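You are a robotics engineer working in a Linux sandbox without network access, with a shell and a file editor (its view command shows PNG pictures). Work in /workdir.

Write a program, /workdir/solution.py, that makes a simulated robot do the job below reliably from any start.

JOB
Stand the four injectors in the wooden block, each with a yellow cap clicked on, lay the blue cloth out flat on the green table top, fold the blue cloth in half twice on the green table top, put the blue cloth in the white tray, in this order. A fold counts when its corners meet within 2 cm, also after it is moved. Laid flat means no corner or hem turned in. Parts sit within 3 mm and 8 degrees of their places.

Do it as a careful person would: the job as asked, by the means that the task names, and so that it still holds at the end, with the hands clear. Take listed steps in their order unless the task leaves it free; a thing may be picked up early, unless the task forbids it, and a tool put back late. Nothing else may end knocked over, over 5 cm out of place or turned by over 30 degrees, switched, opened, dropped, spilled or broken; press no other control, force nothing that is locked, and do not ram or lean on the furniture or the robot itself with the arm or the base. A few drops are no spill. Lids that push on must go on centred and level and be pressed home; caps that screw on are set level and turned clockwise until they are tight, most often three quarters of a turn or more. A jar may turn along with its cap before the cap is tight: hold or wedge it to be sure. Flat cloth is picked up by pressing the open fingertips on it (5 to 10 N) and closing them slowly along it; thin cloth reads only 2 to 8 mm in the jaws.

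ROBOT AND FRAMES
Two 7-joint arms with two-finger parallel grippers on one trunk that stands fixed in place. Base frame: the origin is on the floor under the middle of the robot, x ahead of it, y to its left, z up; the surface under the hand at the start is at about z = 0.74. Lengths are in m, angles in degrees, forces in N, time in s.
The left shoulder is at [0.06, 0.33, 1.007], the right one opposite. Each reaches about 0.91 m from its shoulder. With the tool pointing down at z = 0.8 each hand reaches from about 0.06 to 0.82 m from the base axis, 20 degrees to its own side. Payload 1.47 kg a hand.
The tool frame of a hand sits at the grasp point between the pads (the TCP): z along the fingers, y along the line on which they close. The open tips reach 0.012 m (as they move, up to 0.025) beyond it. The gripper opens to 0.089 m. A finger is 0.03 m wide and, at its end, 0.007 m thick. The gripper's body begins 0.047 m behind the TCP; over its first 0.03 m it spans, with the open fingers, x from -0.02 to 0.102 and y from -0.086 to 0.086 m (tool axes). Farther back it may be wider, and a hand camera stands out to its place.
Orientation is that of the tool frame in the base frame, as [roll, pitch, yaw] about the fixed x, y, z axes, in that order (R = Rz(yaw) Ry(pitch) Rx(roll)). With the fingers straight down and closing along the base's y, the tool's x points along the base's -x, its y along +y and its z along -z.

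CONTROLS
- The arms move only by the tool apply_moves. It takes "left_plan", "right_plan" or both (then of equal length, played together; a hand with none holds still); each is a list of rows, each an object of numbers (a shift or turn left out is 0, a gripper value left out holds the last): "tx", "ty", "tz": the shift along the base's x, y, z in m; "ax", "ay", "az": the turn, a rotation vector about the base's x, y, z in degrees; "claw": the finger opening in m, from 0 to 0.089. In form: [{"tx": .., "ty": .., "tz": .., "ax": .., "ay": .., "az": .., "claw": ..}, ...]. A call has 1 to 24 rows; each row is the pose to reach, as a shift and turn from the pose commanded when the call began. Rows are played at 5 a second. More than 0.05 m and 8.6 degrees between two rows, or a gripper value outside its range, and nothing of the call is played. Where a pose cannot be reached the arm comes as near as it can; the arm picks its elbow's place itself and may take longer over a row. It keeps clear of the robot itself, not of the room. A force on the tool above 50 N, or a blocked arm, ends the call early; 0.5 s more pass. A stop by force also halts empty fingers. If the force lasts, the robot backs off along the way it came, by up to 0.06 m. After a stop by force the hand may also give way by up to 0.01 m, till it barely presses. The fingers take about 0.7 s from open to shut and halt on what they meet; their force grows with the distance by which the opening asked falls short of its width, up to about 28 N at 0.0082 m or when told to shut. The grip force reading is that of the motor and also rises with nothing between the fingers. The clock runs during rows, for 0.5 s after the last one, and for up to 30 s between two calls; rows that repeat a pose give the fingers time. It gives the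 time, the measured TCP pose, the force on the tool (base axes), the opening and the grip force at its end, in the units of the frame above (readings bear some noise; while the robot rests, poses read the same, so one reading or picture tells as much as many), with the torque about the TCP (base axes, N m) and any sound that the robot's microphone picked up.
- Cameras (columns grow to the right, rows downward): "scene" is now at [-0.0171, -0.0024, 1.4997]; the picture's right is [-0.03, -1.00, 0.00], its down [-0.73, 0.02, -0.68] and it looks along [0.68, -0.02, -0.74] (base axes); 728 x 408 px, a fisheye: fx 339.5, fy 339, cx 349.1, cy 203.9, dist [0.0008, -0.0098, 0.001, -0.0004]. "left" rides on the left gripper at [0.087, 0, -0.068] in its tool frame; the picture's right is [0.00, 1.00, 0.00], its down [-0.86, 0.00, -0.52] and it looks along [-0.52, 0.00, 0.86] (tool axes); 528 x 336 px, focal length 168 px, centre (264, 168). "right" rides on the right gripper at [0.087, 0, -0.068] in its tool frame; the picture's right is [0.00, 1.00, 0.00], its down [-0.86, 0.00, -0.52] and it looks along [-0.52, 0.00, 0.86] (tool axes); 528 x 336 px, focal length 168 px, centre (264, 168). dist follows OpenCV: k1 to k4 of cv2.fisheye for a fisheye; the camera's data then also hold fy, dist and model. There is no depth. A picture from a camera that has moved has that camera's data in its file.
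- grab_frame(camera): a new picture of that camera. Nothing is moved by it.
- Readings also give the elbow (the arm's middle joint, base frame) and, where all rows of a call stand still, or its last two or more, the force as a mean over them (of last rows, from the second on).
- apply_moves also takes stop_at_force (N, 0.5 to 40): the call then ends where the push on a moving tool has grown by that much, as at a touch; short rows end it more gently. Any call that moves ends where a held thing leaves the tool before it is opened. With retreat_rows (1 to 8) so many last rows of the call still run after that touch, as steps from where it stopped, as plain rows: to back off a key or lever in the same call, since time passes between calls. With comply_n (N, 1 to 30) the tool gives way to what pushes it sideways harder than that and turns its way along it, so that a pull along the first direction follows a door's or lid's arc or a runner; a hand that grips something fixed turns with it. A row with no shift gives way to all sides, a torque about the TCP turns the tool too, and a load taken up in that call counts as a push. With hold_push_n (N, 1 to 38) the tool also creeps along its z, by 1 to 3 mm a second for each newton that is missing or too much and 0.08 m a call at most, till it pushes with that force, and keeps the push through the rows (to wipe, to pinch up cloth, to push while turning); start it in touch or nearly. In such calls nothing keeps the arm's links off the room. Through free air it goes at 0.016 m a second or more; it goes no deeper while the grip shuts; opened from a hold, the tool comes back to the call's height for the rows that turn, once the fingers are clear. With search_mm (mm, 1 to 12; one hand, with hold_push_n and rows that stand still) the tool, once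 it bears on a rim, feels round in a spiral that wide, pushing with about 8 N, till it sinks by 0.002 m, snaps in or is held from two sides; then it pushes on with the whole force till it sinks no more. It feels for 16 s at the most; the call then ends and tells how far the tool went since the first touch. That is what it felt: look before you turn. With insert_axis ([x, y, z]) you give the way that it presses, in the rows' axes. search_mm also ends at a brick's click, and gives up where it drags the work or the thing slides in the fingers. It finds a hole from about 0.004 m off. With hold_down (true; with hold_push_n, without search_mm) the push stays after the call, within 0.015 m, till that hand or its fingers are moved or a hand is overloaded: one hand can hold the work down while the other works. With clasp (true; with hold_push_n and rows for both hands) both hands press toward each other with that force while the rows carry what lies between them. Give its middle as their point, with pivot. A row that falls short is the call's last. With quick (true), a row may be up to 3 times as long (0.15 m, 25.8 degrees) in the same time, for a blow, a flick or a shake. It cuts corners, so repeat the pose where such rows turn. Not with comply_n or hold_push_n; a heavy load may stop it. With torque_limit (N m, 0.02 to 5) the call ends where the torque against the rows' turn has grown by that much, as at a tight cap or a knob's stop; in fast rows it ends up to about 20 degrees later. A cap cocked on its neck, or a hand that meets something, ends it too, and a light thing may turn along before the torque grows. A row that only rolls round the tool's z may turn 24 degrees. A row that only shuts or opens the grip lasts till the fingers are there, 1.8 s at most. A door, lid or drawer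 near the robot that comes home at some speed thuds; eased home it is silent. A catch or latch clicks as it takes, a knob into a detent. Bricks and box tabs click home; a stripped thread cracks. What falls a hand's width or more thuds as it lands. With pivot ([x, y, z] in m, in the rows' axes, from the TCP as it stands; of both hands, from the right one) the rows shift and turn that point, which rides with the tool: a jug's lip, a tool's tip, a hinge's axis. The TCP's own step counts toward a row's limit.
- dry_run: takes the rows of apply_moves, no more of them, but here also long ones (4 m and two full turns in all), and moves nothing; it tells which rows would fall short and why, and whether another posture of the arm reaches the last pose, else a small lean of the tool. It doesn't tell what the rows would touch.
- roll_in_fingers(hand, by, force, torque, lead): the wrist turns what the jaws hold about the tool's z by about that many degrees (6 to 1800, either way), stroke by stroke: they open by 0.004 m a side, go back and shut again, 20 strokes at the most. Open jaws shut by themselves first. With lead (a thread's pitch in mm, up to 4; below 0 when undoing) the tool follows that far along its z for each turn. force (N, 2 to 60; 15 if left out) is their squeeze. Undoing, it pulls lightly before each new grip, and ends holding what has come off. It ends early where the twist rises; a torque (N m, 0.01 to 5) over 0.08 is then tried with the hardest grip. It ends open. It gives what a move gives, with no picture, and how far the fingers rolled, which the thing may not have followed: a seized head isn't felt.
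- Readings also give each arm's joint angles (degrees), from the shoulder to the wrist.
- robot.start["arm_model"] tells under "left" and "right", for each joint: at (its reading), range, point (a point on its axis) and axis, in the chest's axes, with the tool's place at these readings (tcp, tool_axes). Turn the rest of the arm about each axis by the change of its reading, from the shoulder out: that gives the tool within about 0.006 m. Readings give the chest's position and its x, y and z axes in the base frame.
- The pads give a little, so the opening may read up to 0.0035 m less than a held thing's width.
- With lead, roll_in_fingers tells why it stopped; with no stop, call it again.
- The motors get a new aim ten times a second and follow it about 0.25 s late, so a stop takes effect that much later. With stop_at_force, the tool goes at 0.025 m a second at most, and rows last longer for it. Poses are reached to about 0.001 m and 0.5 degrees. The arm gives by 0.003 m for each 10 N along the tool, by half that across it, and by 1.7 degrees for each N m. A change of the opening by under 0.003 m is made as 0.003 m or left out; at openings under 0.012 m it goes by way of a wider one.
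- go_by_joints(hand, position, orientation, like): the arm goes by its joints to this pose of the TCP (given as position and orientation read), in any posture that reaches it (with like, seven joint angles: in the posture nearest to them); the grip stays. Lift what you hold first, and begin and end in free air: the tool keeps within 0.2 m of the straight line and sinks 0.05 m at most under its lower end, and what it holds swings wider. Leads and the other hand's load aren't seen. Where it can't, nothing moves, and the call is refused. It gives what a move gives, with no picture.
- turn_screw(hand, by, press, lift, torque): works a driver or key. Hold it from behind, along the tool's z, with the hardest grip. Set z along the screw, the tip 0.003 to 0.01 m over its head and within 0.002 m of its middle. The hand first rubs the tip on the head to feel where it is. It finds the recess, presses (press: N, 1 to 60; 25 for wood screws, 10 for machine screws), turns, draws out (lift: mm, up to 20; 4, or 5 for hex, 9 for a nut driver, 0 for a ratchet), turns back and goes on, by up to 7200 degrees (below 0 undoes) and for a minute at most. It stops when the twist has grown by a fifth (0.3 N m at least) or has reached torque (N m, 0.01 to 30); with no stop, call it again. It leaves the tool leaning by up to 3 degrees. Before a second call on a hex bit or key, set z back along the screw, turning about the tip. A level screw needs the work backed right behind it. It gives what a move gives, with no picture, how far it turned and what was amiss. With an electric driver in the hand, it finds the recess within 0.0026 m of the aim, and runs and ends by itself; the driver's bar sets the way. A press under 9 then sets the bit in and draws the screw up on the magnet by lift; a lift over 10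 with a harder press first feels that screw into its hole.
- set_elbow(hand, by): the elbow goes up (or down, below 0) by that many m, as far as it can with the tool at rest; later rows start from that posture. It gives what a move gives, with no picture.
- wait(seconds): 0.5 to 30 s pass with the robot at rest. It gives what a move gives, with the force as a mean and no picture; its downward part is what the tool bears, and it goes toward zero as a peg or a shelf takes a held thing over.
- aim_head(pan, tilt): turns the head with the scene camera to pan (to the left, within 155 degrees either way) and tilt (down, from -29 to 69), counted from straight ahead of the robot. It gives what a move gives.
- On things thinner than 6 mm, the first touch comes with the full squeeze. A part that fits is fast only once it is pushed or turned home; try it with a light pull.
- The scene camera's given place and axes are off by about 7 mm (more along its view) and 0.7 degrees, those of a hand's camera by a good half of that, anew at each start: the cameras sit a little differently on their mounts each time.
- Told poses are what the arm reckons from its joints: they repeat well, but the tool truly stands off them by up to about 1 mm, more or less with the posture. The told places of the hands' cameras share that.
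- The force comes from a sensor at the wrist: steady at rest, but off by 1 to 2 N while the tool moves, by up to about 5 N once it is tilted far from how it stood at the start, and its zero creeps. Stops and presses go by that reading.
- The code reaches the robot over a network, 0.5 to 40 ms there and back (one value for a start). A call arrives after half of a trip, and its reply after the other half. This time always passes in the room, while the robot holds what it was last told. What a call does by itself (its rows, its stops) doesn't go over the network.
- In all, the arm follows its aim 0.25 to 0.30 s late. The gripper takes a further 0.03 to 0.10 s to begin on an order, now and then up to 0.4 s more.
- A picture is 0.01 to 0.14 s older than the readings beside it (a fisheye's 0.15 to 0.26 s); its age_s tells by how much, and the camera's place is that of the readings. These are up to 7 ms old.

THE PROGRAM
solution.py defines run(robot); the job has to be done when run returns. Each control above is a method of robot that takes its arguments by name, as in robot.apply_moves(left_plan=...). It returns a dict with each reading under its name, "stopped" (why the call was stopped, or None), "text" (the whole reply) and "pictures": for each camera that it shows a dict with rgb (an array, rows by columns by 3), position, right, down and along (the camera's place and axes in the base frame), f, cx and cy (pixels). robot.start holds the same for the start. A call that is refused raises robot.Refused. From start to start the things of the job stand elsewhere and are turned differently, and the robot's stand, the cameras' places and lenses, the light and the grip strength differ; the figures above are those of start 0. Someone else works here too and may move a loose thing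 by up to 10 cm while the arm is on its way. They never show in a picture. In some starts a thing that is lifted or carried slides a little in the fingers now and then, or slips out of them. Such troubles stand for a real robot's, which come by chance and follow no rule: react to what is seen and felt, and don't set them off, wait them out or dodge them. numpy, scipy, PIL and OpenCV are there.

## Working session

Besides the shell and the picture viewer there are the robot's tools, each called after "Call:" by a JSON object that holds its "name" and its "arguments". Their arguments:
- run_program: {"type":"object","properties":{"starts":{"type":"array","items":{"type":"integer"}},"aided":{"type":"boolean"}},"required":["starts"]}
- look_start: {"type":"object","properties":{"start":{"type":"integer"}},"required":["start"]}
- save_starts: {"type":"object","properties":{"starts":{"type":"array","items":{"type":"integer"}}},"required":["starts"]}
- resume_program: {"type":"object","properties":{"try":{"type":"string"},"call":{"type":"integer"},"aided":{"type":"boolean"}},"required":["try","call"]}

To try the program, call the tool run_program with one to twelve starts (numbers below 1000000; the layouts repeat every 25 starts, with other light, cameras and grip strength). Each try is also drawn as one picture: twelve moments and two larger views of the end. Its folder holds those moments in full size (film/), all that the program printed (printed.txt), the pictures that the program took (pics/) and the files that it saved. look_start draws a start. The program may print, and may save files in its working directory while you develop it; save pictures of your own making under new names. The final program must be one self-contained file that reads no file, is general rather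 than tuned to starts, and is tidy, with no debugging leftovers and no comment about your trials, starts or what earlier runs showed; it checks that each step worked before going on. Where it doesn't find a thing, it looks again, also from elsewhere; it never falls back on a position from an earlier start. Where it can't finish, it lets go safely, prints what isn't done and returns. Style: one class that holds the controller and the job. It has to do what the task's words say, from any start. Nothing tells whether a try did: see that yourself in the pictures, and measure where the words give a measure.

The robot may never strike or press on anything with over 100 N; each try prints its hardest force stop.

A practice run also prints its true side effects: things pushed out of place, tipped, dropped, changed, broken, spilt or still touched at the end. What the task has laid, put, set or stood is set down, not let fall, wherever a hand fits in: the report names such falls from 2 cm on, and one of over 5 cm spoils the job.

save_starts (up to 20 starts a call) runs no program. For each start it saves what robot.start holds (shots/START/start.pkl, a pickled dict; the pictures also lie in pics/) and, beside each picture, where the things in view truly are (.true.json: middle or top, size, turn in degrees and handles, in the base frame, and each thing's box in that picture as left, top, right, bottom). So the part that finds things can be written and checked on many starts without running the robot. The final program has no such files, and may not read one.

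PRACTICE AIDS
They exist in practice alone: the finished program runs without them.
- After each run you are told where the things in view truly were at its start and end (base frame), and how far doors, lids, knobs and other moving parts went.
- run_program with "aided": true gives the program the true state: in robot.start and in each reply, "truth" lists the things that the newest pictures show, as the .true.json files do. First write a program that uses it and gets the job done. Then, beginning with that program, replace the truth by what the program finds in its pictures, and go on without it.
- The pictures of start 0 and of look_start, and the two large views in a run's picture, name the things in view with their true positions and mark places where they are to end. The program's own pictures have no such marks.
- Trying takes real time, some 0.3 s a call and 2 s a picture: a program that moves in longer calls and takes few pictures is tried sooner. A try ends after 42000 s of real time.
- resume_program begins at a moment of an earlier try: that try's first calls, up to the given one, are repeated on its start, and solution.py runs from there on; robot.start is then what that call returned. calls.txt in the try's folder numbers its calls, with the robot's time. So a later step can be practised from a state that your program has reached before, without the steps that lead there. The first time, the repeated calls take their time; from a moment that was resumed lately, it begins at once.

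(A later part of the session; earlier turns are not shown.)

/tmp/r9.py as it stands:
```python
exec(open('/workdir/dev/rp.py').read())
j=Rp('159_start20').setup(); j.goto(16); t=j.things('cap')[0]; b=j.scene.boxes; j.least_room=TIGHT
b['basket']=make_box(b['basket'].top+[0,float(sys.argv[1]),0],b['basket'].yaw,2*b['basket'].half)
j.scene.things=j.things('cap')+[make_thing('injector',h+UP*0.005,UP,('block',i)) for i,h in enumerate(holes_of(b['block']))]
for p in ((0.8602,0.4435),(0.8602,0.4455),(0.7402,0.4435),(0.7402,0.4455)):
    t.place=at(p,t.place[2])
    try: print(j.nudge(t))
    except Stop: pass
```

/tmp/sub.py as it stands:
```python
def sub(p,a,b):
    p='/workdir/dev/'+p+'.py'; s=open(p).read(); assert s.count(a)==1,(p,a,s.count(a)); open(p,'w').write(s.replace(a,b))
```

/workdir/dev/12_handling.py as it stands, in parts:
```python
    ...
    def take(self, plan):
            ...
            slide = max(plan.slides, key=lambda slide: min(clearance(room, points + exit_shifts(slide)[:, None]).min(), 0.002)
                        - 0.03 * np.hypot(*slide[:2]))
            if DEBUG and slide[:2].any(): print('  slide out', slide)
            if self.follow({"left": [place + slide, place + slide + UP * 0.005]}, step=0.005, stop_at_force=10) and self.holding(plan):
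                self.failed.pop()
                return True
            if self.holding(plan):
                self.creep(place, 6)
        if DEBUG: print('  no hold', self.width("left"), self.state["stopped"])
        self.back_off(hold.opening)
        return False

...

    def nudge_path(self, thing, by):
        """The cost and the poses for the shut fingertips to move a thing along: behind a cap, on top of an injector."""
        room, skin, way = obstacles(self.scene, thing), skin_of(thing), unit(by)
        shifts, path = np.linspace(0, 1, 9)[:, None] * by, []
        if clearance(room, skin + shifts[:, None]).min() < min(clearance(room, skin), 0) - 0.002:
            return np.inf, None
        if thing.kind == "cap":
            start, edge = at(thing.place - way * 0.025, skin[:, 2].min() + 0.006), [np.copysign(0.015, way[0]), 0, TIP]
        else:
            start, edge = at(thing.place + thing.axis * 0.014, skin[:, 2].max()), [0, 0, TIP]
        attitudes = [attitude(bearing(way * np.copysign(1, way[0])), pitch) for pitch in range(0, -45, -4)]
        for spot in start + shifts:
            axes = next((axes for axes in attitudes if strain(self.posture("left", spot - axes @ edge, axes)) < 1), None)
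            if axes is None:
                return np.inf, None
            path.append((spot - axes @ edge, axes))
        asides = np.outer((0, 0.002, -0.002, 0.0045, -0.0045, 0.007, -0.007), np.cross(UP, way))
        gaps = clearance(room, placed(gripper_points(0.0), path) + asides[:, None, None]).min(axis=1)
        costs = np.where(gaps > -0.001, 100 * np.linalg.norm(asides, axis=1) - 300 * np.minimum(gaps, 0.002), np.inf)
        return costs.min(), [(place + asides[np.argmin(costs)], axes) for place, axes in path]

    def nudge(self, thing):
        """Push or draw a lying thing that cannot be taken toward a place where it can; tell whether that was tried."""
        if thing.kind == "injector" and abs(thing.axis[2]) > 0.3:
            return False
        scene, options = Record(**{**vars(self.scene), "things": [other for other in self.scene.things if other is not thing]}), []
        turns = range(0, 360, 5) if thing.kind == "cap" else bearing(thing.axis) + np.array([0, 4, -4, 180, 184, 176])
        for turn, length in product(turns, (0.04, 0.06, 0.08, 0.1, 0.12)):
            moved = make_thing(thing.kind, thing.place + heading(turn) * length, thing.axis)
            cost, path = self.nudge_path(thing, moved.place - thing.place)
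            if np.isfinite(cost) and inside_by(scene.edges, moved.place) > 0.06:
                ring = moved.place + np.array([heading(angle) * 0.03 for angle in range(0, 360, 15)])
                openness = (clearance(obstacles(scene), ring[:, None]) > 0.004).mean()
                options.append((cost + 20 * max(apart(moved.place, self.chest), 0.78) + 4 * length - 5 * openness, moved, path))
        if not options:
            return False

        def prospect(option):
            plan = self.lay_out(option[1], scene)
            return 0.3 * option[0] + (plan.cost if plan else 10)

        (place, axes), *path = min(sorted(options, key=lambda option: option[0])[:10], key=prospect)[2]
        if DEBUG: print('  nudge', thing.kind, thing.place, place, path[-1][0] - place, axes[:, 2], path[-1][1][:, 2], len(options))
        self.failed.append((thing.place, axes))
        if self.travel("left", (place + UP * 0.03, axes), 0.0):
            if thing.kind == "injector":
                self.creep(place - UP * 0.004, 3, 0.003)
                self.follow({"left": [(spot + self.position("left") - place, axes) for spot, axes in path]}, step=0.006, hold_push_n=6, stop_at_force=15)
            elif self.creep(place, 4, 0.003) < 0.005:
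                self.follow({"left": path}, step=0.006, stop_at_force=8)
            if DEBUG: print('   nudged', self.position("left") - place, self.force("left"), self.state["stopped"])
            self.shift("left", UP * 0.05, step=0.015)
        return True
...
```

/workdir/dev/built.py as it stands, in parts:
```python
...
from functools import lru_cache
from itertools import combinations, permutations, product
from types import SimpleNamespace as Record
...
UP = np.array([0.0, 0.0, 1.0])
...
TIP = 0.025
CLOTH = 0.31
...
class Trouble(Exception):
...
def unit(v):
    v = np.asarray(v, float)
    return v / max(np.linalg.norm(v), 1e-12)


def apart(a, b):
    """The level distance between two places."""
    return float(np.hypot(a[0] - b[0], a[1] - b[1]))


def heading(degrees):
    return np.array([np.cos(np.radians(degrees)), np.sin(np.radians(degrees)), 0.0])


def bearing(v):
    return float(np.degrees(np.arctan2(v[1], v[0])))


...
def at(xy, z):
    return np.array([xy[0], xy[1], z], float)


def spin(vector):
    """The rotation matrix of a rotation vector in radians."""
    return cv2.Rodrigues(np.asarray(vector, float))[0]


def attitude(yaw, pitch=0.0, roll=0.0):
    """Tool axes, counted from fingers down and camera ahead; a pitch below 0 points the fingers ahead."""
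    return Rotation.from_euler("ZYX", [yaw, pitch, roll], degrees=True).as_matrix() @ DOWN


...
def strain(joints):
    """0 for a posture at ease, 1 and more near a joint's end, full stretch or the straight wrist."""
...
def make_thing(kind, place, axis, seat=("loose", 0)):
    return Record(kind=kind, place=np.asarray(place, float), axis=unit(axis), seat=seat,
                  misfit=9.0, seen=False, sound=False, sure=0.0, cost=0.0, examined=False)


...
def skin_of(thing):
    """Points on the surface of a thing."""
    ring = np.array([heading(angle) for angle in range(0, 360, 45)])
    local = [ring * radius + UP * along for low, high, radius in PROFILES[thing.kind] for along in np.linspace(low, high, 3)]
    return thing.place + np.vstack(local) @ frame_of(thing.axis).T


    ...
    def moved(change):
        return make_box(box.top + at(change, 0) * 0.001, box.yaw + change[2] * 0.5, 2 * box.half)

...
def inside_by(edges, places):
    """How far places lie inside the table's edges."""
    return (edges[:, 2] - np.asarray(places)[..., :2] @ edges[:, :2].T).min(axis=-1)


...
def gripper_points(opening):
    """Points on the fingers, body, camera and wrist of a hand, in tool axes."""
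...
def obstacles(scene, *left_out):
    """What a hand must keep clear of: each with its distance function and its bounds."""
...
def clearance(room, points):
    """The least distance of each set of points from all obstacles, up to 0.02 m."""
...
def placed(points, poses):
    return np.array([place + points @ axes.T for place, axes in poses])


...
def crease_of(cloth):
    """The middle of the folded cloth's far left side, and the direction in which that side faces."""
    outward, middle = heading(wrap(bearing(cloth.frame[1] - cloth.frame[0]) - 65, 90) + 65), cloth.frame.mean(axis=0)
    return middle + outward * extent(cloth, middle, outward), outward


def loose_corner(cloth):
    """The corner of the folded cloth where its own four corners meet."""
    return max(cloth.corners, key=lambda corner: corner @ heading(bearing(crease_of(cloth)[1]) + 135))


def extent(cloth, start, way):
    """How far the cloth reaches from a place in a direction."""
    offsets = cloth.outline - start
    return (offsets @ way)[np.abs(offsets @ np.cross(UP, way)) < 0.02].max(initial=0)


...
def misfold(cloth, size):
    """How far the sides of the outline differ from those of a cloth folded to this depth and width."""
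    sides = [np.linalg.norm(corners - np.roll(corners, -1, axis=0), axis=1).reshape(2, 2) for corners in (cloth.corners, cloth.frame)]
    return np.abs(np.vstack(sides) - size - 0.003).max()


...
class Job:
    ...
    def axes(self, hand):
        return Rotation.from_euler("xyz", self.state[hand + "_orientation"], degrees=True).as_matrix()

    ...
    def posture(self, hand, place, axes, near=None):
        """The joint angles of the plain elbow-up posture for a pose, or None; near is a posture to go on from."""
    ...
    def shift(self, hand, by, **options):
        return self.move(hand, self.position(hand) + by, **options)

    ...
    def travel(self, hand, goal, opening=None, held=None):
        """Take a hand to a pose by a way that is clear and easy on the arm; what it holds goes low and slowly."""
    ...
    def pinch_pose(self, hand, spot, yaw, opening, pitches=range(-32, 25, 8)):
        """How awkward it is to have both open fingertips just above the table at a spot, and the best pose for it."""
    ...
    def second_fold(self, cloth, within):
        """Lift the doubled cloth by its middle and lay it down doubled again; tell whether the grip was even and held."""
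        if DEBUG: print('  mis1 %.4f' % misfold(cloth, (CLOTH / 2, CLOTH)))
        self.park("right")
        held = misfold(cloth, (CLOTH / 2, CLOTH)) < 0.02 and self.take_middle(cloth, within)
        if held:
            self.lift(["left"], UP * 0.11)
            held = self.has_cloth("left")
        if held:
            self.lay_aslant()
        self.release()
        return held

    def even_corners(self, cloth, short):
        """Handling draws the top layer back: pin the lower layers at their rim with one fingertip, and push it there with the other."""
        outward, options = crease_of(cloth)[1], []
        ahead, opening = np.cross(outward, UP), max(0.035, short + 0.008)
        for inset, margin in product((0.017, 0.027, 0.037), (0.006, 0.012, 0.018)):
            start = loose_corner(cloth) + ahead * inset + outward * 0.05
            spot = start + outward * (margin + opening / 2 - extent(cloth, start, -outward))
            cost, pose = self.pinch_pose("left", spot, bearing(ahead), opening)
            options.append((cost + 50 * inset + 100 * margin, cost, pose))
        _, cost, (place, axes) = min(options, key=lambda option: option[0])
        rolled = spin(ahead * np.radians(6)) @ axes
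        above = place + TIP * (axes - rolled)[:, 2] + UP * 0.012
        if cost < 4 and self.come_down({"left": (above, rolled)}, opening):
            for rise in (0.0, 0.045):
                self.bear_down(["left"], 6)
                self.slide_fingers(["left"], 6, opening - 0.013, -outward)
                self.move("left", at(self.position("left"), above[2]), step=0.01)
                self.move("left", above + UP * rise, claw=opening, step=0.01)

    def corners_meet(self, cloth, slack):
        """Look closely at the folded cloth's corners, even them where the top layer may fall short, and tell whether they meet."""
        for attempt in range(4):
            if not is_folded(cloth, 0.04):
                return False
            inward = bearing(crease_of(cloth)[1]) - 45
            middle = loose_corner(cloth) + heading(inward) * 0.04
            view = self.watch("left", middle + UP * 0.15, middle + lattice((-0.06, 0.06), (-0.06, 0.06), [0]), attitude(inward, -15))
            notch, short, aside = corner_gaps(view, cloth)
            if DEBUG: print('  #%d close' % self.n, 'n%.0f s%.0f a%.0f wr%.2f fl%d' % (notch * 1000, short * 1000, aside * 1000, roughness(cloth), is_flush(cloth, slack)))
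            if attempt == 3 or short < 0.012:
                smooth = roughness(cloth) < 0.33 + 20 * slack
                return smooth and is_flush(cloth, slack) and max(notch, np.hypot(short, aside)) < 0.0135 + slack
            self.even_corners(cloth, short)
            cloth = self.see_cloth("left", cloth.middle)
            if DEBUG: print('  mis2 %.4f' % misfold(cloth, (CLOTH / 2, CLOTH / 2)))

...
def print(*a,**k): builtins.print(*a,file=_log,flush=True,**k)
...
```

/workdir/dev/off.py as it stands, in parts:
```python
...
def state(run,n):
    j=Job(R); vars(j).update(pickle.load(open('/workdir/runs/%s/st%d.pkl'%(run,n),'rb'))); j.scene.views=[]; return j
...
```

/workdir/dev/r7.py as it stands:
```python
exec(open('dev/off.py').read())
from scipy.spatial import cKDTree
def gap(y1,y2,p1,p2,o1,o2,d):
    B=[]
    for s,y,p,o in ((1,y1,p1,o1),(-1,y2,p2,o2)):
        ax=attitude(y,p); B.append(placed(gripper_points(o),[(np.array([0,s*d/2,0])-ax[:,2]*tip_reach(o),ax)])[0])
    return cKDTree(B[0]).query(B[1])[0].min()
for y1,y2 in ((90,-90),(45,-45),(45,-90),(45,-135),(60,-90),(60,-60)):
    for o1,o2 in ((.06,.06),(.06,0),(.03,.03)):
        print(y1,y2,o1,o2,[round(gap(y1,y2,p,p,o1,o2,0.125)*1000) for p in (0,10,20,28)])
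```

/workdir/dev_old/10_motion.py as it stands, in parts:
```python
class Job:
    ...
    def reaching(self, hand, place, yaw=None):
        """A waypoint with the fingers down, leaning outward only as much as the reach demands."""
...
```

View /workdir/pics/m.png

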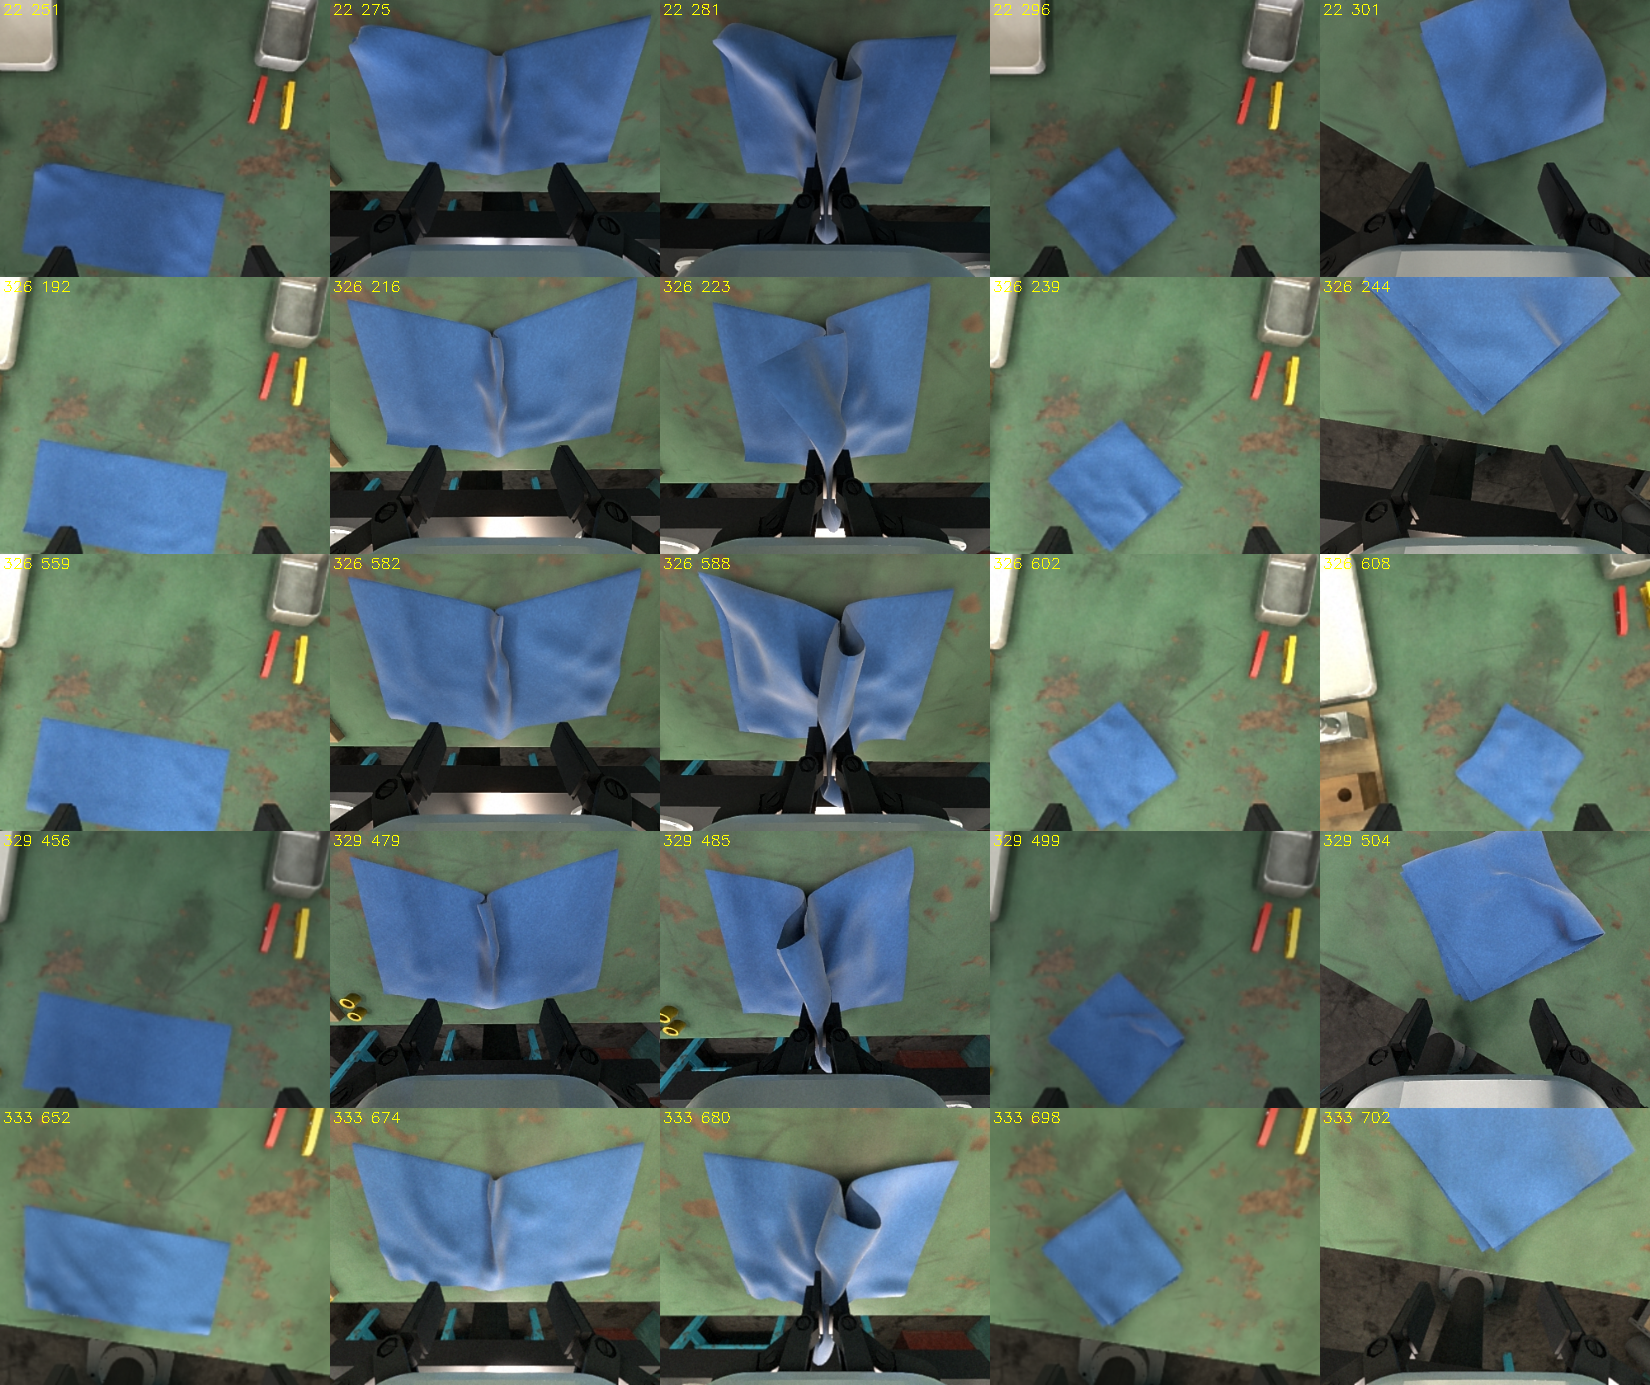

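```bash
cd /workdir && python3 - <<'E'
exec(open('/tmp/sub.py').read())
p='/workdir/dev/12_handling.py'; s=open(p).read()
a=s.index('    def nudge_path'); b=s.index('    def nudge(self')
s=s[:a]+'''    def reaching(self, spot, local, yaw, roll):
        """The left hand's pose with a point of the tool at a spot, pitched no more than the reach demands, or None."""
        poses = ((spot - axes @ local, axes) for axes in (attitude(yaw, pitch, roll) for pitch in range(0, -45, -4)))
        return next((pose for pose in poses if strain(self.posture("left", *pose)) < 1), None)

    def nudge_path(self, thing, by):
        """The poses for the shut fingertips to move a thing along, behind a cap or on top of an injector, or None."""
        room, skin, way = obstacles(self.scene, thing), skin_of(thing), unit(by)
        shifts, ahead = np.linspace(0, 1, 9)[:, None] * by, np.copysign(1, way[0])
        if clearance(room, skin + shifts[:, None]).min() < min(clearance(room, skin), 0) - 0.002:
            return None
        if thing.kind == "cap":
            start, local, rolls = at(thing.place - way * 0.025, skin[:, 2].min() + 0.0065), [0.015 * ahead, 0, TIP], (0, 15, -15, 26, -26, 36, -36)
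        else:
            start, local, rolls = at(thing.place + thing.axis * 0.014, skin[:, 2].max()), [0, 0, TIP], (0, 8, -8)
        for roll in rolls:
            path = [self.reaching(spot, local, bearing(way * ahead), roll) for spot in start + shifts]
            if all(path) and clearance(room, placed(gripper_points(0.0), path)).min() > 0:
                return path
        return None

'''+s[b:]
open(p,'w').write(s)
sub('12_handling','''            cost, path = self.nudge_path(thing, moved.place - thing.place)
            if np.isfinite(cost) and inside_by''','''            path = self.nudge_path(thing, moved.place - thing.place)
            if path and inside_by''')
sub('12_handling','(cost + 20 * max(','(20 * max(')
sub('12_handling','self.travel("left", (place + UP * 0.03, axes), 0.0)','self.travel("left", (place - 0.04 * axes[:, 2] * [0, 1, 1], axes), 0.0)')
sub('12_handling','''self.state["stopped"])
            self.shift("left", UP * 0.05, step=0.015)
        return True''','''self.state["stopped"])
            self.shift("left", -0.05 * self.axes("left")[:, 2] * [0, 1, 1], step=0.015)
        return True''')
# cloth
sub('15_folding','''    def even_corners(self, cloth, short):
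        """Handling draws the top layer back: pin the lower layers at their rim with one fingertip, and push it there with the other."""
        outward, options = crease_of(cloth)[1], []
        ahead, opening = np.cross(outward, UP), max(0.035, short + 0.008)
        for inset, margin in product((0.017, 0.027, 0.037), (0.006, 0.012, 0.018)):
            start = loose_corner(cloth) + ahead * inset + outward * 0.05
            spot = start + outward * (margin + opening / 2 - extent(cloth, start, -outward))
            cost, pose = self.pinch_pose("left", spot, bearing(ahead), opening)
            options.append((cost + 50 * inset + 100 * margin, cost, pose))
        _, cost, (place, axes) = min(options, key=lambda option: option[0])
        rolled = spin(ahead * np.radians(6)) @ axes
''','''    def even_corners(self, cloth, short, aside):
        """Where the top layer falls short, pin the lower layers at their rim with one fingertip, and push it there with the other."""
        outward, opening, options = crease_of(cloth)[1], max(0.027, short, aside) + 0.008, []
        inward, along = (outward, np.cross(outward, UP))[::1 if short >= aside else -1]
        for inset, margin in product((0.017, 0.027, 0.037), (0.006, 0.012, 0.018)):
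            start = loose_corner(cloth) + along * inset + inward * 0.05
            spot = start + inward * (margin + opening / 2 - extent(cloth, start, -inward))
            cost, pose = self.pinch_pose("left", spot, bearing(along), opening)
            options.append((cost + 50 * inset + 100 * margin, cost, pose))
        _, cost, (place, axes) = min(options, key=lambda option: option[0])
        rolled = spin(np.cross(inward, UP) * np.radians(6)) @ axes
''')
sub('15_folding','opening - 0.013, -outward)','opening - 0.013, -inward)')
sub('15_folding','''            if attempt == 3 or short < 0.012:
''','''            if attempt == 4 or max(short, aside) < 0.012:
''')
sub('15_folding','for attempt in range(4):','for attempt in range(5):')
sub('15_folding','self.even_corners(cloth, short)','self.even_corners(cloth, short, aside)')
E
python3 - <<'E'
import glob,re
out=[]
for r in list(range(138,158))+[160]:
  for d in sorted(glob.glob('/workdir/runs/%d_start*'%r)):
    try: L=open(d+'/log.txt').read().splitlines()
    except: continue
    m1=None;n=0
    for l in L:
        m=re.search(r'CLOTH ([\d.]+).* S(\d+)',l)
        if m:
            S=int(m[2])
            if float(m[1])>0.9: m1=None;n=0
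        if l.strip().startswith('mis1'):
            n+=1
            if n==1: m1=float(l.split()[1])*1e3; out.append([round(m1),None])
        if l.strip().startswith('mis2') and m1 and n==1: out[-1][1]=S; m1=None
from collections import defaultdict
D=defaultdict(list)
for a,b in out: D[a].append(b or '-')
for k in sorted(D): print(k,*D[k])
E
python3 /tmp/r9.py 0.04 | grep -E 'nudge|False' | cut -c1-200; grep -n "" runs/160_start326/calls.txt | sed -n 243,247p | cut -c1-110; grep -n -B3 "nudge cap" runs/160_start20/log.txt | cut -c1-150
```

```text
0 -
4 23 15 25
5 17 22 10 12 22 59 38 - 30 12 15 24 15 18 13 14 13 34 - 18
6 28 17 24 11 14 33 13 21 14 12 48 9 25 34 16 - 12 14 -
7 29 7 19 52 9 25 26 21 19 39 10 11 10 20 19 22 10 308 310 24 27 27 - 26 12 - 16
8 12 16 61
9 31 46 310 -
12 33
14 320 -
18 324 13 33
Still running in the background as job /tmp/bash_jobs.1000/55f4f0009dc9 (pid 25488).
```

```bash
kill -- -$(cat /tmp/bash_jobs.1000/55f4f0009dc9/pid); cd /workdir && python3 - <<'E'
exec(open('/tmp/sub.py').read())
p='/workdir/dev/12_handling.py'; s=open(p).read()
a=s.index('    def nudge_path'); b=s.index('    def nudge(self')
s=s[:a]+'''    def nudge_path(self, thing, step):
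        """The poses, a step apart, for the shut fingertips to move a thing as far as it goes: behind a cap, on top of an injector."""
        room, skin, ahead = obstacles(self.scene, thing), skin_of(thing), np.copysign(1, step[0])
        needed = min(clearance(room, skin), 0) - 0.002
        shifts = list(takewhile(lambda shift: clearance(room, skin + shift) > needed, np.outer(range(9), step)))
        if thing.kind == "cap":
            start, local, rolls = at(thing.place - unit(step) * 0.025, skin[:, 2].min() + 0.0065), [0.015 * ahead, 0, TIP], (0, 20, -20, 33, -33)
        else:
            start, local, rolls = at(thing.place + thing.axis * 0.014, skin[:, 2].max()), [0, 0, TIP], (0, 8, -8)
        longest = []
        for roll in rolls:
            if len(shifts) > max(len(longest), 3):
                poses = (self.reaching(start + shift, local, bearing(step * ahead), roll) for shift in shifts)
                path = takewhile(lambda pose: pose and clearance(room, placed(gripper_points(0.0), [pose]))[0] > 0, poses)
                longest = max(longest, list(path), key=len)
        return longest

'''+s[b:]
a=s.index('        for turn, length in product(turns'); b=s.index('        if not options:\n            return False\n\n        def prospect')
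s=s[:a]+'''        ring, room = np.array([heading(angle) * 0.03 for angle in range(0, 360, 15)])[:, None], obstacles(scene)
        for step in (heading(turn) * 0.015 for turn in turns):
            path = self.nudge_path(thing, step)
            for count in range(3, len(path)):
                moved = make_thing(thing.kind, thing.place + step * count, thing.axis)
                cost = 20 * max(apart(moved.place, self.chest), 0.78) + 0.06 * count + 5 * (clearance(room, moved.place + ring) < 0.004).mean()
                if inside_by(scene.edges, moved.place) > 0.06:
                    options.append((cost, moved, path[:count + 1]))
'''+s[b:]
open(p,'w').write(s)
sub('00_head','combinations, permutations, product','combinations, permutations, product, takewhile')
sub('12_handling','for pitch in range(0, -45, -4)))','for pitch in range(0, -45, -5)))')
sub('15_folding','misfold(cloth, (CLOTH / 2, CLOTH)) < 0.02 and','misfold(cloth, (CLOTH / 2, CLOTH)) < 0.004 + within and')
E
sed -i 's/for p in ((0.8602.*/import time\nfor p in eval(sys.argv[2]):/; s/    except Stop: pass/    except Stop: print("t",time.process_time(),flush=True)/' /tmp/r9.py
(timeout 70 python3 -u /tmp/r9.py 0.04 "[(0.8602,0.4435)]" > /tmp/a.txt 2>&1 & timeout 70 python3 -u /tmp/r9.py 0.04 "[(0.74,0.444),(0.817,0.449)]" > /tmp/b.txt 2>&1; wait); cat /tmp/a.txt /tmp/b.txt | grep -E 'nudge|False|^t |Error|line' | cut -c1-200;  sed -n 243,247p runs/160_start326/calls.txt | cut -c1-110; grep -n -B3 "nudge cap" runs/160_start20/log.txt | cut -c1-150; grep -n 'stop_at_force.: 4[,}]' runs/160_start20/calls.txt | cut -c1-60 | head
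```

```text
  nudge cap [0.8602 0.4435 0.7485] [0.884  0.4349 0.7743] [-0.1059 -0.     -0.0031] [ 0.539   0.342  -0.7698] [ 0.0819  0.342  -0.9361] 6
t 14.0245491
  nudge cap [0.74   0.444  0.7485] [0.7779 0.4354 0.7712] [-0.0579  0.     -0.0012] [ 0.0819  0.342  -0.9361] [ 0.      0.342  -0.9397] 2
t 8.601846297
False
243 519.5 s grab_frame
244 522.2 s apply_moves
245 523.2 s wait
246 523.3 s grab_frame
247 527.0 s apply_moves
40-#326 S6 blk(-9,0)1m44 ib0ib1 i(48,-240,0)63 i(-90,-44,12)103 c(281,120,-4)155 c(62,29,7)^ c(-66,94,7)^ c(-58,-1,7)^
41-  refit cap [-0.001  -0.0002  0.    ] [-0.8223  0.569   0.    ] mis 0.19 sure 0.00 True
42-  refit cap [-0.0004  0.0004  0.    ] [ 0.8164 -0.5774 -0.    ] mis 0.20 sure 0.00 True
43:  nudge cap [0.8598 0.4429 0.7485] [0.8843 0.4359 0.7751] [-0.1063  0.     -0.0032] [ 0.5299  0.     -0.848 ] [ 0.0698  0.     -0.9976] 9
```

```bash
cd /workdir && cat /tmp/r7.py && timeout 70 python3 /tmp/r7.py 159_start23 94
```

```text
exec(open('/workdir/dev/rp.py').read())
import time
j=Rp(sys.argv[1]).setup(); j.goto(int(sys.argv[2])); b=j.scene.boxes
b['basket']=make_box(b['basket'].top+[0,0.04,0],b['basket'].yaw,2*b['basket'].half)
j.scene.things=[t for t in j.scene.things if t.seat[0]!='rack']
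j.least_room=TIGHT
for t in list(j.scene.things):
    if t.seat[0]=='loose' and t.place[1]-b['board'].top[1]>0.105:
        print('now',j.lay_out(t) is not None); t0=time.time()
        try: print(j.nudge(t))
        except Stop: print('ok',time.time()-t0)
        j.scene.things=[o for o in j.scene.things if o is not t]
   (pic 93 off 0.230)
#100 6 views blk [0.5144 0.3752 0.802 ] bsk [0.5694 0.6492 0.785 ] [('i', 'block', 0), ('i', 'block', 1), ('i', 'block', 2)]
     injector [0.6759 0.4875 0.7524] [0.9976 0.0692 0.    ] 0.10
     cap [0.4347 0.3488 0.747 ] [0. 0. 1.] 0.11
     cap [0.4692 0.2375 0.747 ] [-0. -0. -1.] 0.09
     cap [0.455  0.3951 0.759 ] [0. 0. 1.] 0.09
     cap [0.5947 0.18   0.747 ] [0. 0. 1.] 0.14
  plan injector [0.6759 0.4875 0.7524] ('loose', 0) room 0.001  None
now False
  plan injector [0.6009 0.4875 0.7524] ('loose', 0) room 0.001 future c1.3 along 0.007 E1 [-86. -15.  -4.]
  plan injector [0.6159 0.4875 0.7524] ('loose', 0) room 0.001 future c1.3 along 0.007 E1 [-86. -15.  -4.]
  plan injector [0.5859 0.4875 0.7524] ('loose', 0) room 0.001 future c1.3 along 0.007 E1 [-86. -15.  -4.]
  plan injector [0.5709 0.4875 0.7524] ('loose', 0) room 0.001 future c1.3 along 0.007 E1 [-86. -15.  -4.]
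  plan injector [0.5559 0.4875 0.7524] ('loose', 0) room 0.001 future c1.3 along 0.007 E1 [-86. -15.  -4.]
  plan injector [0.6309 0.4875 0.7524] ('loose', 0) room 0.001 future c1.3 along 0.007 E1 [-86. -15.  -4.]
  plan injector [0.6161 0.4833 0.7524] ('loose', 0) room 0.001 future c1.3 along 0.012 E0 [  4.   0. -15.]
  plan injector [0.6011 0.4823 0.7524] ('loose', 0) room 0.001 future c1.2 along 0.019 E0 [  4.   0. -15.]
  plan injector [0.5862 0.4812 0.7524] ('loose', 0) room 0.001 future c1.2 along 0.019 E0 [  4.   0. -15.]
  plan injector [0.6314 0.4812 0.7524] ('loose', 0) room 0.001 future c1.3 along 0.007 E1 [-86. -15.  -4.]
  nudge injector [0.6759 0.4875 0.7524] [0.6899 0.4884 0.7894] [-0.075  0.     0.   ] [ 0.  0. -1.] [ 0.  0. -1.] 11
ok 4.696119785308838
```

```bash
cd /workdir && cat dev/15_folding.py && cat dev/e60.py && cat b.sh
```

```text
    # ------------------------------------------------------------------ folding the cloth

    def first_fold(self, cloth):
        """Lift the cloth by the middles of two sides and draw it down doubled, with the crease ahead."""
        end = self.spot + [0.015, 0, 0]
        left, right = (edge_of(cloth, 1) + edge_of(cloth, -1)) / 2
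        along = unit(right - left)
        self.facing, headings = dict.fromkeys(HANDS, 0), dict.fromkeys(HANDS, -90)
        if self.pinch({"left": (left + along * 0.018, bearing(along)), "right": (right - along * 0.018, bearing(along))}):
            half = apart(*map(self.tips, HANDS)) / 2
            self.lift(HANDS, UP * 0.08)
            brink = -inside_by(self.scene.edges, end)
            path = [(brink - 0.03, 0.19), (brink - 0.03, 0.1), (-0.1, 0.065), (-0.04, 0.025), (0, 0.011)]
            if self.carry({hand: [end + [x, SIDE[hand] * half, z] for x, z in path] for hand in HANDS}, headings, 0.025, -22):
                self.let_go(*HANDS, opening=0.022)
        self.release()

    def measure_strip(self, spot, across):
        """Look at the doubled cloth from close above a spot; give its middle and its length along the line through that spot."""
        view, line = self.view("left"), np.linspace(0.07, 0.19, 240)[:, None] * across
        starts = at(spot, self.scene.table + 0.003) + np.linspace(-0.02, 0.02, 9)[:, None, None] * np.cross(across, UP)
        left, right = (0.07 + 0.12 * (sample(view.maps["cloth"], project(view, starts + line * side)) > 0.5).mean() for side in (1, -1))
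        return spot + across * (left - right) / 2, left + right

    def straddle(self, spot, across, opening, above=0.0):
        """Bring the left fingertips to both sides of a spot, just above the cloth or higher; tell whether they got there."""
        place, axes = self.pinch_pose("left", spot + across * 0.0007, bearing(across) - 90, opening, [0])[1]
        return self.move("left", place + UP * above, axes, claw=opening, step=0.012)

    def gather(self, spot, across, opening, goal, ahead=0.0):
        """Push up a ridge at a spot or ahead of it, lift it a little if the fingers shut, and go back up above the spot."""
        station = spot + np.cross(across, UP) * ahead
        if self.straddle(station, across, opening, 0.06) and self.straddle(station, across, opening):
            self.slide_fingers(["left"], 9, goal)
            if goal:
                self.straddle(station, across, goal + 0.006, 0.006)
            else:
                self.shift("left", UP * 0.036, step=0.01)
                self.grip("left", 0.03)
                self.straddle(station, across, 0.05, 0.076)
        self.straddle(spot, across, OPEN, 0.064)

    def take_middle(self, cloth, within):
        """Gather the middle of the doubled cloth into a loop taller than the pads, and tell whether both halves hang evenly.

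        A low ridge is made first and pinched sharp at its far end, so that even a limp cloth rises evenly.
        """
        near, far = edge_of(cloth, -1), edge_of(cloth, 1)
        spot, across = 0.57 * near.mean(axis=0) + 0.43 * far.mean(axis=0), unit(near[0] - near[1] + far[0] - far[1])
        place, axes = self.pinch_pose("left", spot, bearing(across) - 90, OPEN, [0])[1]
        if not self.travel("left", (place + UP * 0.06, axes), OPEN):
            return False
        spot, length = self.measure_strip(spot, across)
        for ridge in (0.04, 0.028), (0.054, 0.0, 0.07), None, None:
            if ridge or length > 0.302:
                self.gather(spot, across, *(ridge or (min(length - 0.242, OPEN), 0.038)))
                spot, length = self.measure_strip(spot, across)
        opening = min(length - 0.205, OPEN)
        if opening < 0.06 or not self.straddle(spot, across, opening):
            return False
        self.slide_fingers(["left"], 9)
        self.shift("left", UP * 0.04, step=0.01)
        middle, rest = self.measure_strip(self.tips("left"), across)
        if DEBUG: print('  #%d loop' % self.n, 0, 'op %.1f w %.1f asym %.1f rest %.0f' % (opening * 1000, self.width("left") * 1000, 2000 * (middle - self.tips("left")) @ across, rest * 1000))
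        return 0.003 < self.width("left") < 0.0095 and max(2 * apart(middle, self.tips("left")), abs(rest - 0.203) / 2) < within

    def lay_aslant(self):
        """Draw the cloth that hangs from the left hand down aslant over the table's edge, which combs out its corners."""
        start = self.spot - [inside_by(self.scene.edges, self.spot) + 0.012, 0, 0]
        shape = (0, 0.145, 0), (0, 0.109, 0), (0.068, 0.083, 22), (0.106, 0.058, 36), (0.144, 0.022, 45), (0.174, 0.01, 45), (0.25, 0.009, 45)
        paths = [[self.leaning("left", start + [0, side, z] + heading(45) * ahead, attitude(-45, 0, -roll), TIP, 40) for ahead, z, roll in shape]
                 for side in (-0.14, -0.16, -0.12, -0.18, -0.1, -0.2)]
        self.follow({"left": min(paths, key=lambda path: max(self.awkwardness("left", [path[0], path[-1]], 0.0), 1.5))}, step=0.022)

    def second_fold(self, cloth, within):
        """Lift the doubled cloth by its middle and lay it down doubled again; tell whether the grip was even and held."""
        if DEBUG: print('  mis1 %.4f' % misfold(cloth, (CLOTH / 2, CLOTH)))
        self.park("right")
        held = misfold(cloth, (CLOTH / 2, CLOTH)) < 0.004 + within and self.take_middle(cloth, within)
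        if held:
            self.lift(["left"], UP * 0.11)
            held = self.has_cloth("left")
        if held:
            self.lay_aslant()
        self.release()
        return held

    def even_corners(self, cloth, short, aside):
        """Where the top layer falls short, pin the lower layers at their rim with one fingertip, and push it there with the other."""
        outward, opening, options = crease_of(cloth)[1], max(0.027, short, aside) + 0.008, []
        inward, along = (outward, np.cross(outward, UP))[::1 if short >= aside else -1]
        for inset, margin in product((0.017, 0.027, 0.037), (0.006, 0.012, 0.018)):
            start = loose_corner(cloth) + along * inset + inward * 0.05
            spot = start + inward * (margin + opening / 2 - extent(cloth, start, -inward))
            cost, pose = self.pinch_pose("left", spot, bearing(along), opening)
            options.append((cost + 50 * inset + 100 * margin, cost, pose))
        _, cost, (place, axes) = min(options, key=lambda option: option[0])
        rolled = spin(np.cross(inward, UP) * np.radians(6)) @ axes
        above = place + TIP * (axes - rolled)[:, 2] + UP * 0.012
        if cost < 4 and self.come_down({"left": (above, rolled)}, opening):
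            for rise in (0.0, 0.045):
                self.bear_down(["left"], 6)
                self.slide_fingers(["left"], 6, opening - 0.013, -inward)
                self.move("left", at(self.position("left"), above[2]), step=0.01)
                self.move("left", above + UP * rise, claw=opening, step=0.01)

    def corners_meet(self, cloth, slack):
        """Look closely at the folded cloth's corners, even them where the top layer may fall short, and tell whether they meet."""
        for attempt in range(5):
            if not is_folded(cloth, 0.04):
                return False
            inward = bearing(crease_of(cloth)[1]) - 45
            middle = loose_corner(cloth) + heading(inward) * 0.04
            view = self.watch("left", middle + UP * 0.15, middle + lattice((-0.06, 0.06), (-0.06, 0.06), [0]), attitude(inward, -15))
            notch, short, aside = corner_gaps(view, cloth)
            if DEBUG: print('  #%d close' % self.n, 'n%.0f s%.0f a%.0f wr%.2f fl%d' % (notch * 1000, short * 1000, aside * 1000, roughness(cloth), is_flush(cloth, slack)))
            if attempt == 4 or max(short, aside) < 0.012:
                smooth = roughness(cloth) < 0.33 + 20 * slack
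                return smooth and is_flush(cloth, slack) and max(notch, np.hypot(short, aside)) < 0.0135 + slack
            self.even_corners(cloth, short, aside)
            cloth = self.see_cloth("left", cloth.middle)
            if DEBUG: print('  mis2 %.4f' % misfold(cloth, (CLOTH / 2, CLOTH / 2)))

    def fold_twice(self, cloth, slack):
        """Fold the flat cloth and measure it after each fold; tell whether it came out well."""
        self.first_fold(cloth)
        if not self.second_fold(self.see_cloth(), 4 * slack):
            return False
        cloth = self.see_cloth()
        if DEBUG: print('  mis2 %.4f' % misfold(cloth, (CLOTH / 2, CLOTH / 2)))
        self.park("right")
        return is_folded(cloth, 0.015 + slack) and self.corners_meet(cloth, slack)

    # ------------------------------------------------------------------ the tray

    def see_tray(self):
        """Look at the tray and at the cloth anew with the left hand's camera."""
        tray = self.scene.boxes["tray"]
        targets = tray.top + lattice((-0.14, 0, 0.14), (-0.14, 0, 0.14), [0])
        views = [self.watch("left", tray.top + [-0.15, side, 0.3], targets, attitude(0, -30)) for side in (0.05, -0.1)]
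        self.follow_box(views, "tray", 0.12)
        cloth = find_cloth(views, self.scene)
        return self.scene.boxes["tray"], self.see_cloth("left", cloth and cloth.middle)

    def way_into_tray(self):
        """The points that lead over the tray's right rim, none farther out than need be, and the pitch that reaches the last."""
        tray = self.scene.boxes["tray"]
        points = [at(tray.top, self.scene.table) + tray.turn @ [-0.021, y, z] for y, z in ((-0.19, 0.04), (-0.13, 0.05), (-0.03, 0.05), (0.02, 0.016))]
        shoulder = self.chest + self.models["left"].point[0]
        reach = max(apart(points[-1], shoulder), 0.72)
        points = [point - heading(self.azimuth("left", point)) * max(apart(point, shoulder) - reach, 0) for point in points]
        for pitch in range(0, -40, -3):
            axes = attitude(tray.yaw, pitch)
            if within_reach(self.posture("left", points[-1] - TIP * axes[:, 2], axes), 45):
                break
        return points, pitch

    def draw_in(self, crease, outward):
        """Pinch up all layers beside the crease, draw the cloth over the tray's rim and spread it out inside."""
        tray, opening, (points, pitch) = self.scene.boxes["tray"], 0.068, self.way_into_tray()
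        spot = crease + outward * (0.004 - opening / 2) + np.cross(UP, outward) * 0.011
        if self.pinch({"left": (spot, bearing(outward) - 90, range(pitch, -45, -6))}, opening, tries=1, widths=(0.0035, 0.02), still=-outward):
            axes = spin(UP * np.radians(tray.yaw + 90 - bearing(outward))) @ self.axes("left")
            ahead = [point for point in points[:-1] if (point - spot) @ tray.turn[:, 1] > 0.03] + points[-1:]
            self.follow({"left": [self.position("left") + outward * 0.025 + UP * 0.005,
                                  *(self.leaning("left", point, axes, TIP, 30) for point in ahead)]}, step=0.018)
            if self.has_cloth("left") and apart(self.tips("left"), points[-1]) < 0.02:
                self.slide_fingers(["left"], 6, opening + 0.006, -tray.turn[:, 1])
            self.let_go("left", opening=max(self.width("left"), 0.03))

    def put_in_tray(self, slack):
        """Bring the folded cloth into the tray, taking it anew where it slips; tell whether it lies there folded."""
        for _ in range(8):
            tray, cloth = self.see_tray()
            crease, outward = crease_of(cloth)
            spare = (tray.half - np.abs((cloth.outline - tray.top) @ tray.turn))[:, :2].min(axis=1)
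            over = (tray.half - np.abs((crease - tray.top) @ tray.turn))[:2].min()
            if DEBUG: print('  tray spare %.3f %.3f over %.3f mis %.4f' % (spare.min(), spare.max(), over, misfold(cloth, (CLOTH / 2, CLOTH / 2))), tray.top, tray.yaw)
            if not is_folded(cloth, 0.045):
                return False
            if spare.min() > 0.002:
                return self.corners_meet(cloth, slack + 0.001)
            if -0.025 < over < 0.075 and spare.min() < -0.015:
                start, (first, *_, last) = crease - outward * 0.125, self.way_into_tray()[0]
                self.drag({"left": (start, start + unit(at(first - last, 0)) * (0.05 + over))})
            else:
                self.draw_in(crease, outward)
        return False

    def put_away_cloth(self):
        """Spread, fold and put away the cloth, beginning anew where a fold comes out askew."""
        self.scene.heaps = []
        self.park("left")
        self.choose_spot()
        for attempt, slack in enumerate((0.0015, 0.0015, 0.0016, 0.0018, 0.002, 0.003, 0.004)):
            self.steps_done = 1
            cloth = self.spread_cloth(folded=attempt > 0)
            self.steps_done = 2
            if self.fold_twice(cloth, slack):
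                self.steps_done = 3
                if self.put_in_tray(slack):
                    return
            self.park("left")
        raise Trouble("the blue cloth does not stay folded with its corners together")

    # ------------------------------------------------------------------ the job

    def withdraw(self):
        """Set down what a hand still holds, put back what was slid aside, and take both hands clear."""
        for hand in HANDS:
            if 0.0008 < self.width(hand) < 0.027:
                self.move(hand, at(self.position(hand), self.scene.table + 0.03), step=0.005, stop_at_force=4)
                self.let_go(hand, opening=0.036)
        self.slide_back()
        self.part_arms()

    def do(self):
        try:
            self.set_up()
            self.stand_injectors()
            self.put_away_cloth()
            print("Done: " + "; ".join(STEPS) + ".")
        except Exception as trouble:
            if DEBUG: import traceback; print(traceback.format_exc())
            print(f"Stopped, as {trouble}. Not done: " + "; ".join(STEPS[self.steps_done:]) + ".")
        self.withdraw()


def run(robot):
    Job(robot).do()
def run(robot):
    j=Dbg(robot); j.limit=1500; j.until=T0+3200
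    try:
        j.set_up()
        if START in (18,20,23,45,48):
            j.stand_injectors(); print('> injectors done')
        else:
            j.scene.things=[make_thing('injector',h+UP*0.005,UP,(n,i)) for n in ('block','rack') for i,h in enumerate(holes_of(j.scene.boxes[n]))]
            j.put_away_cloth(); print('> cloth done'); j.withdraw()
    except Exception:
        import traceback; print('>>',traceback.format_exc()[-300:])
    print('DONE',j.n)
    if START==18: raise RuntimeError('experiment build, not a final program')
#!/bin/bash
cd /workdir; (cat dev/ecommon.py; echo; cat "$@") > /tmp/x.py; python3 dev/build.py /tmp/x.py; python3 -m py_compile solution.py
```

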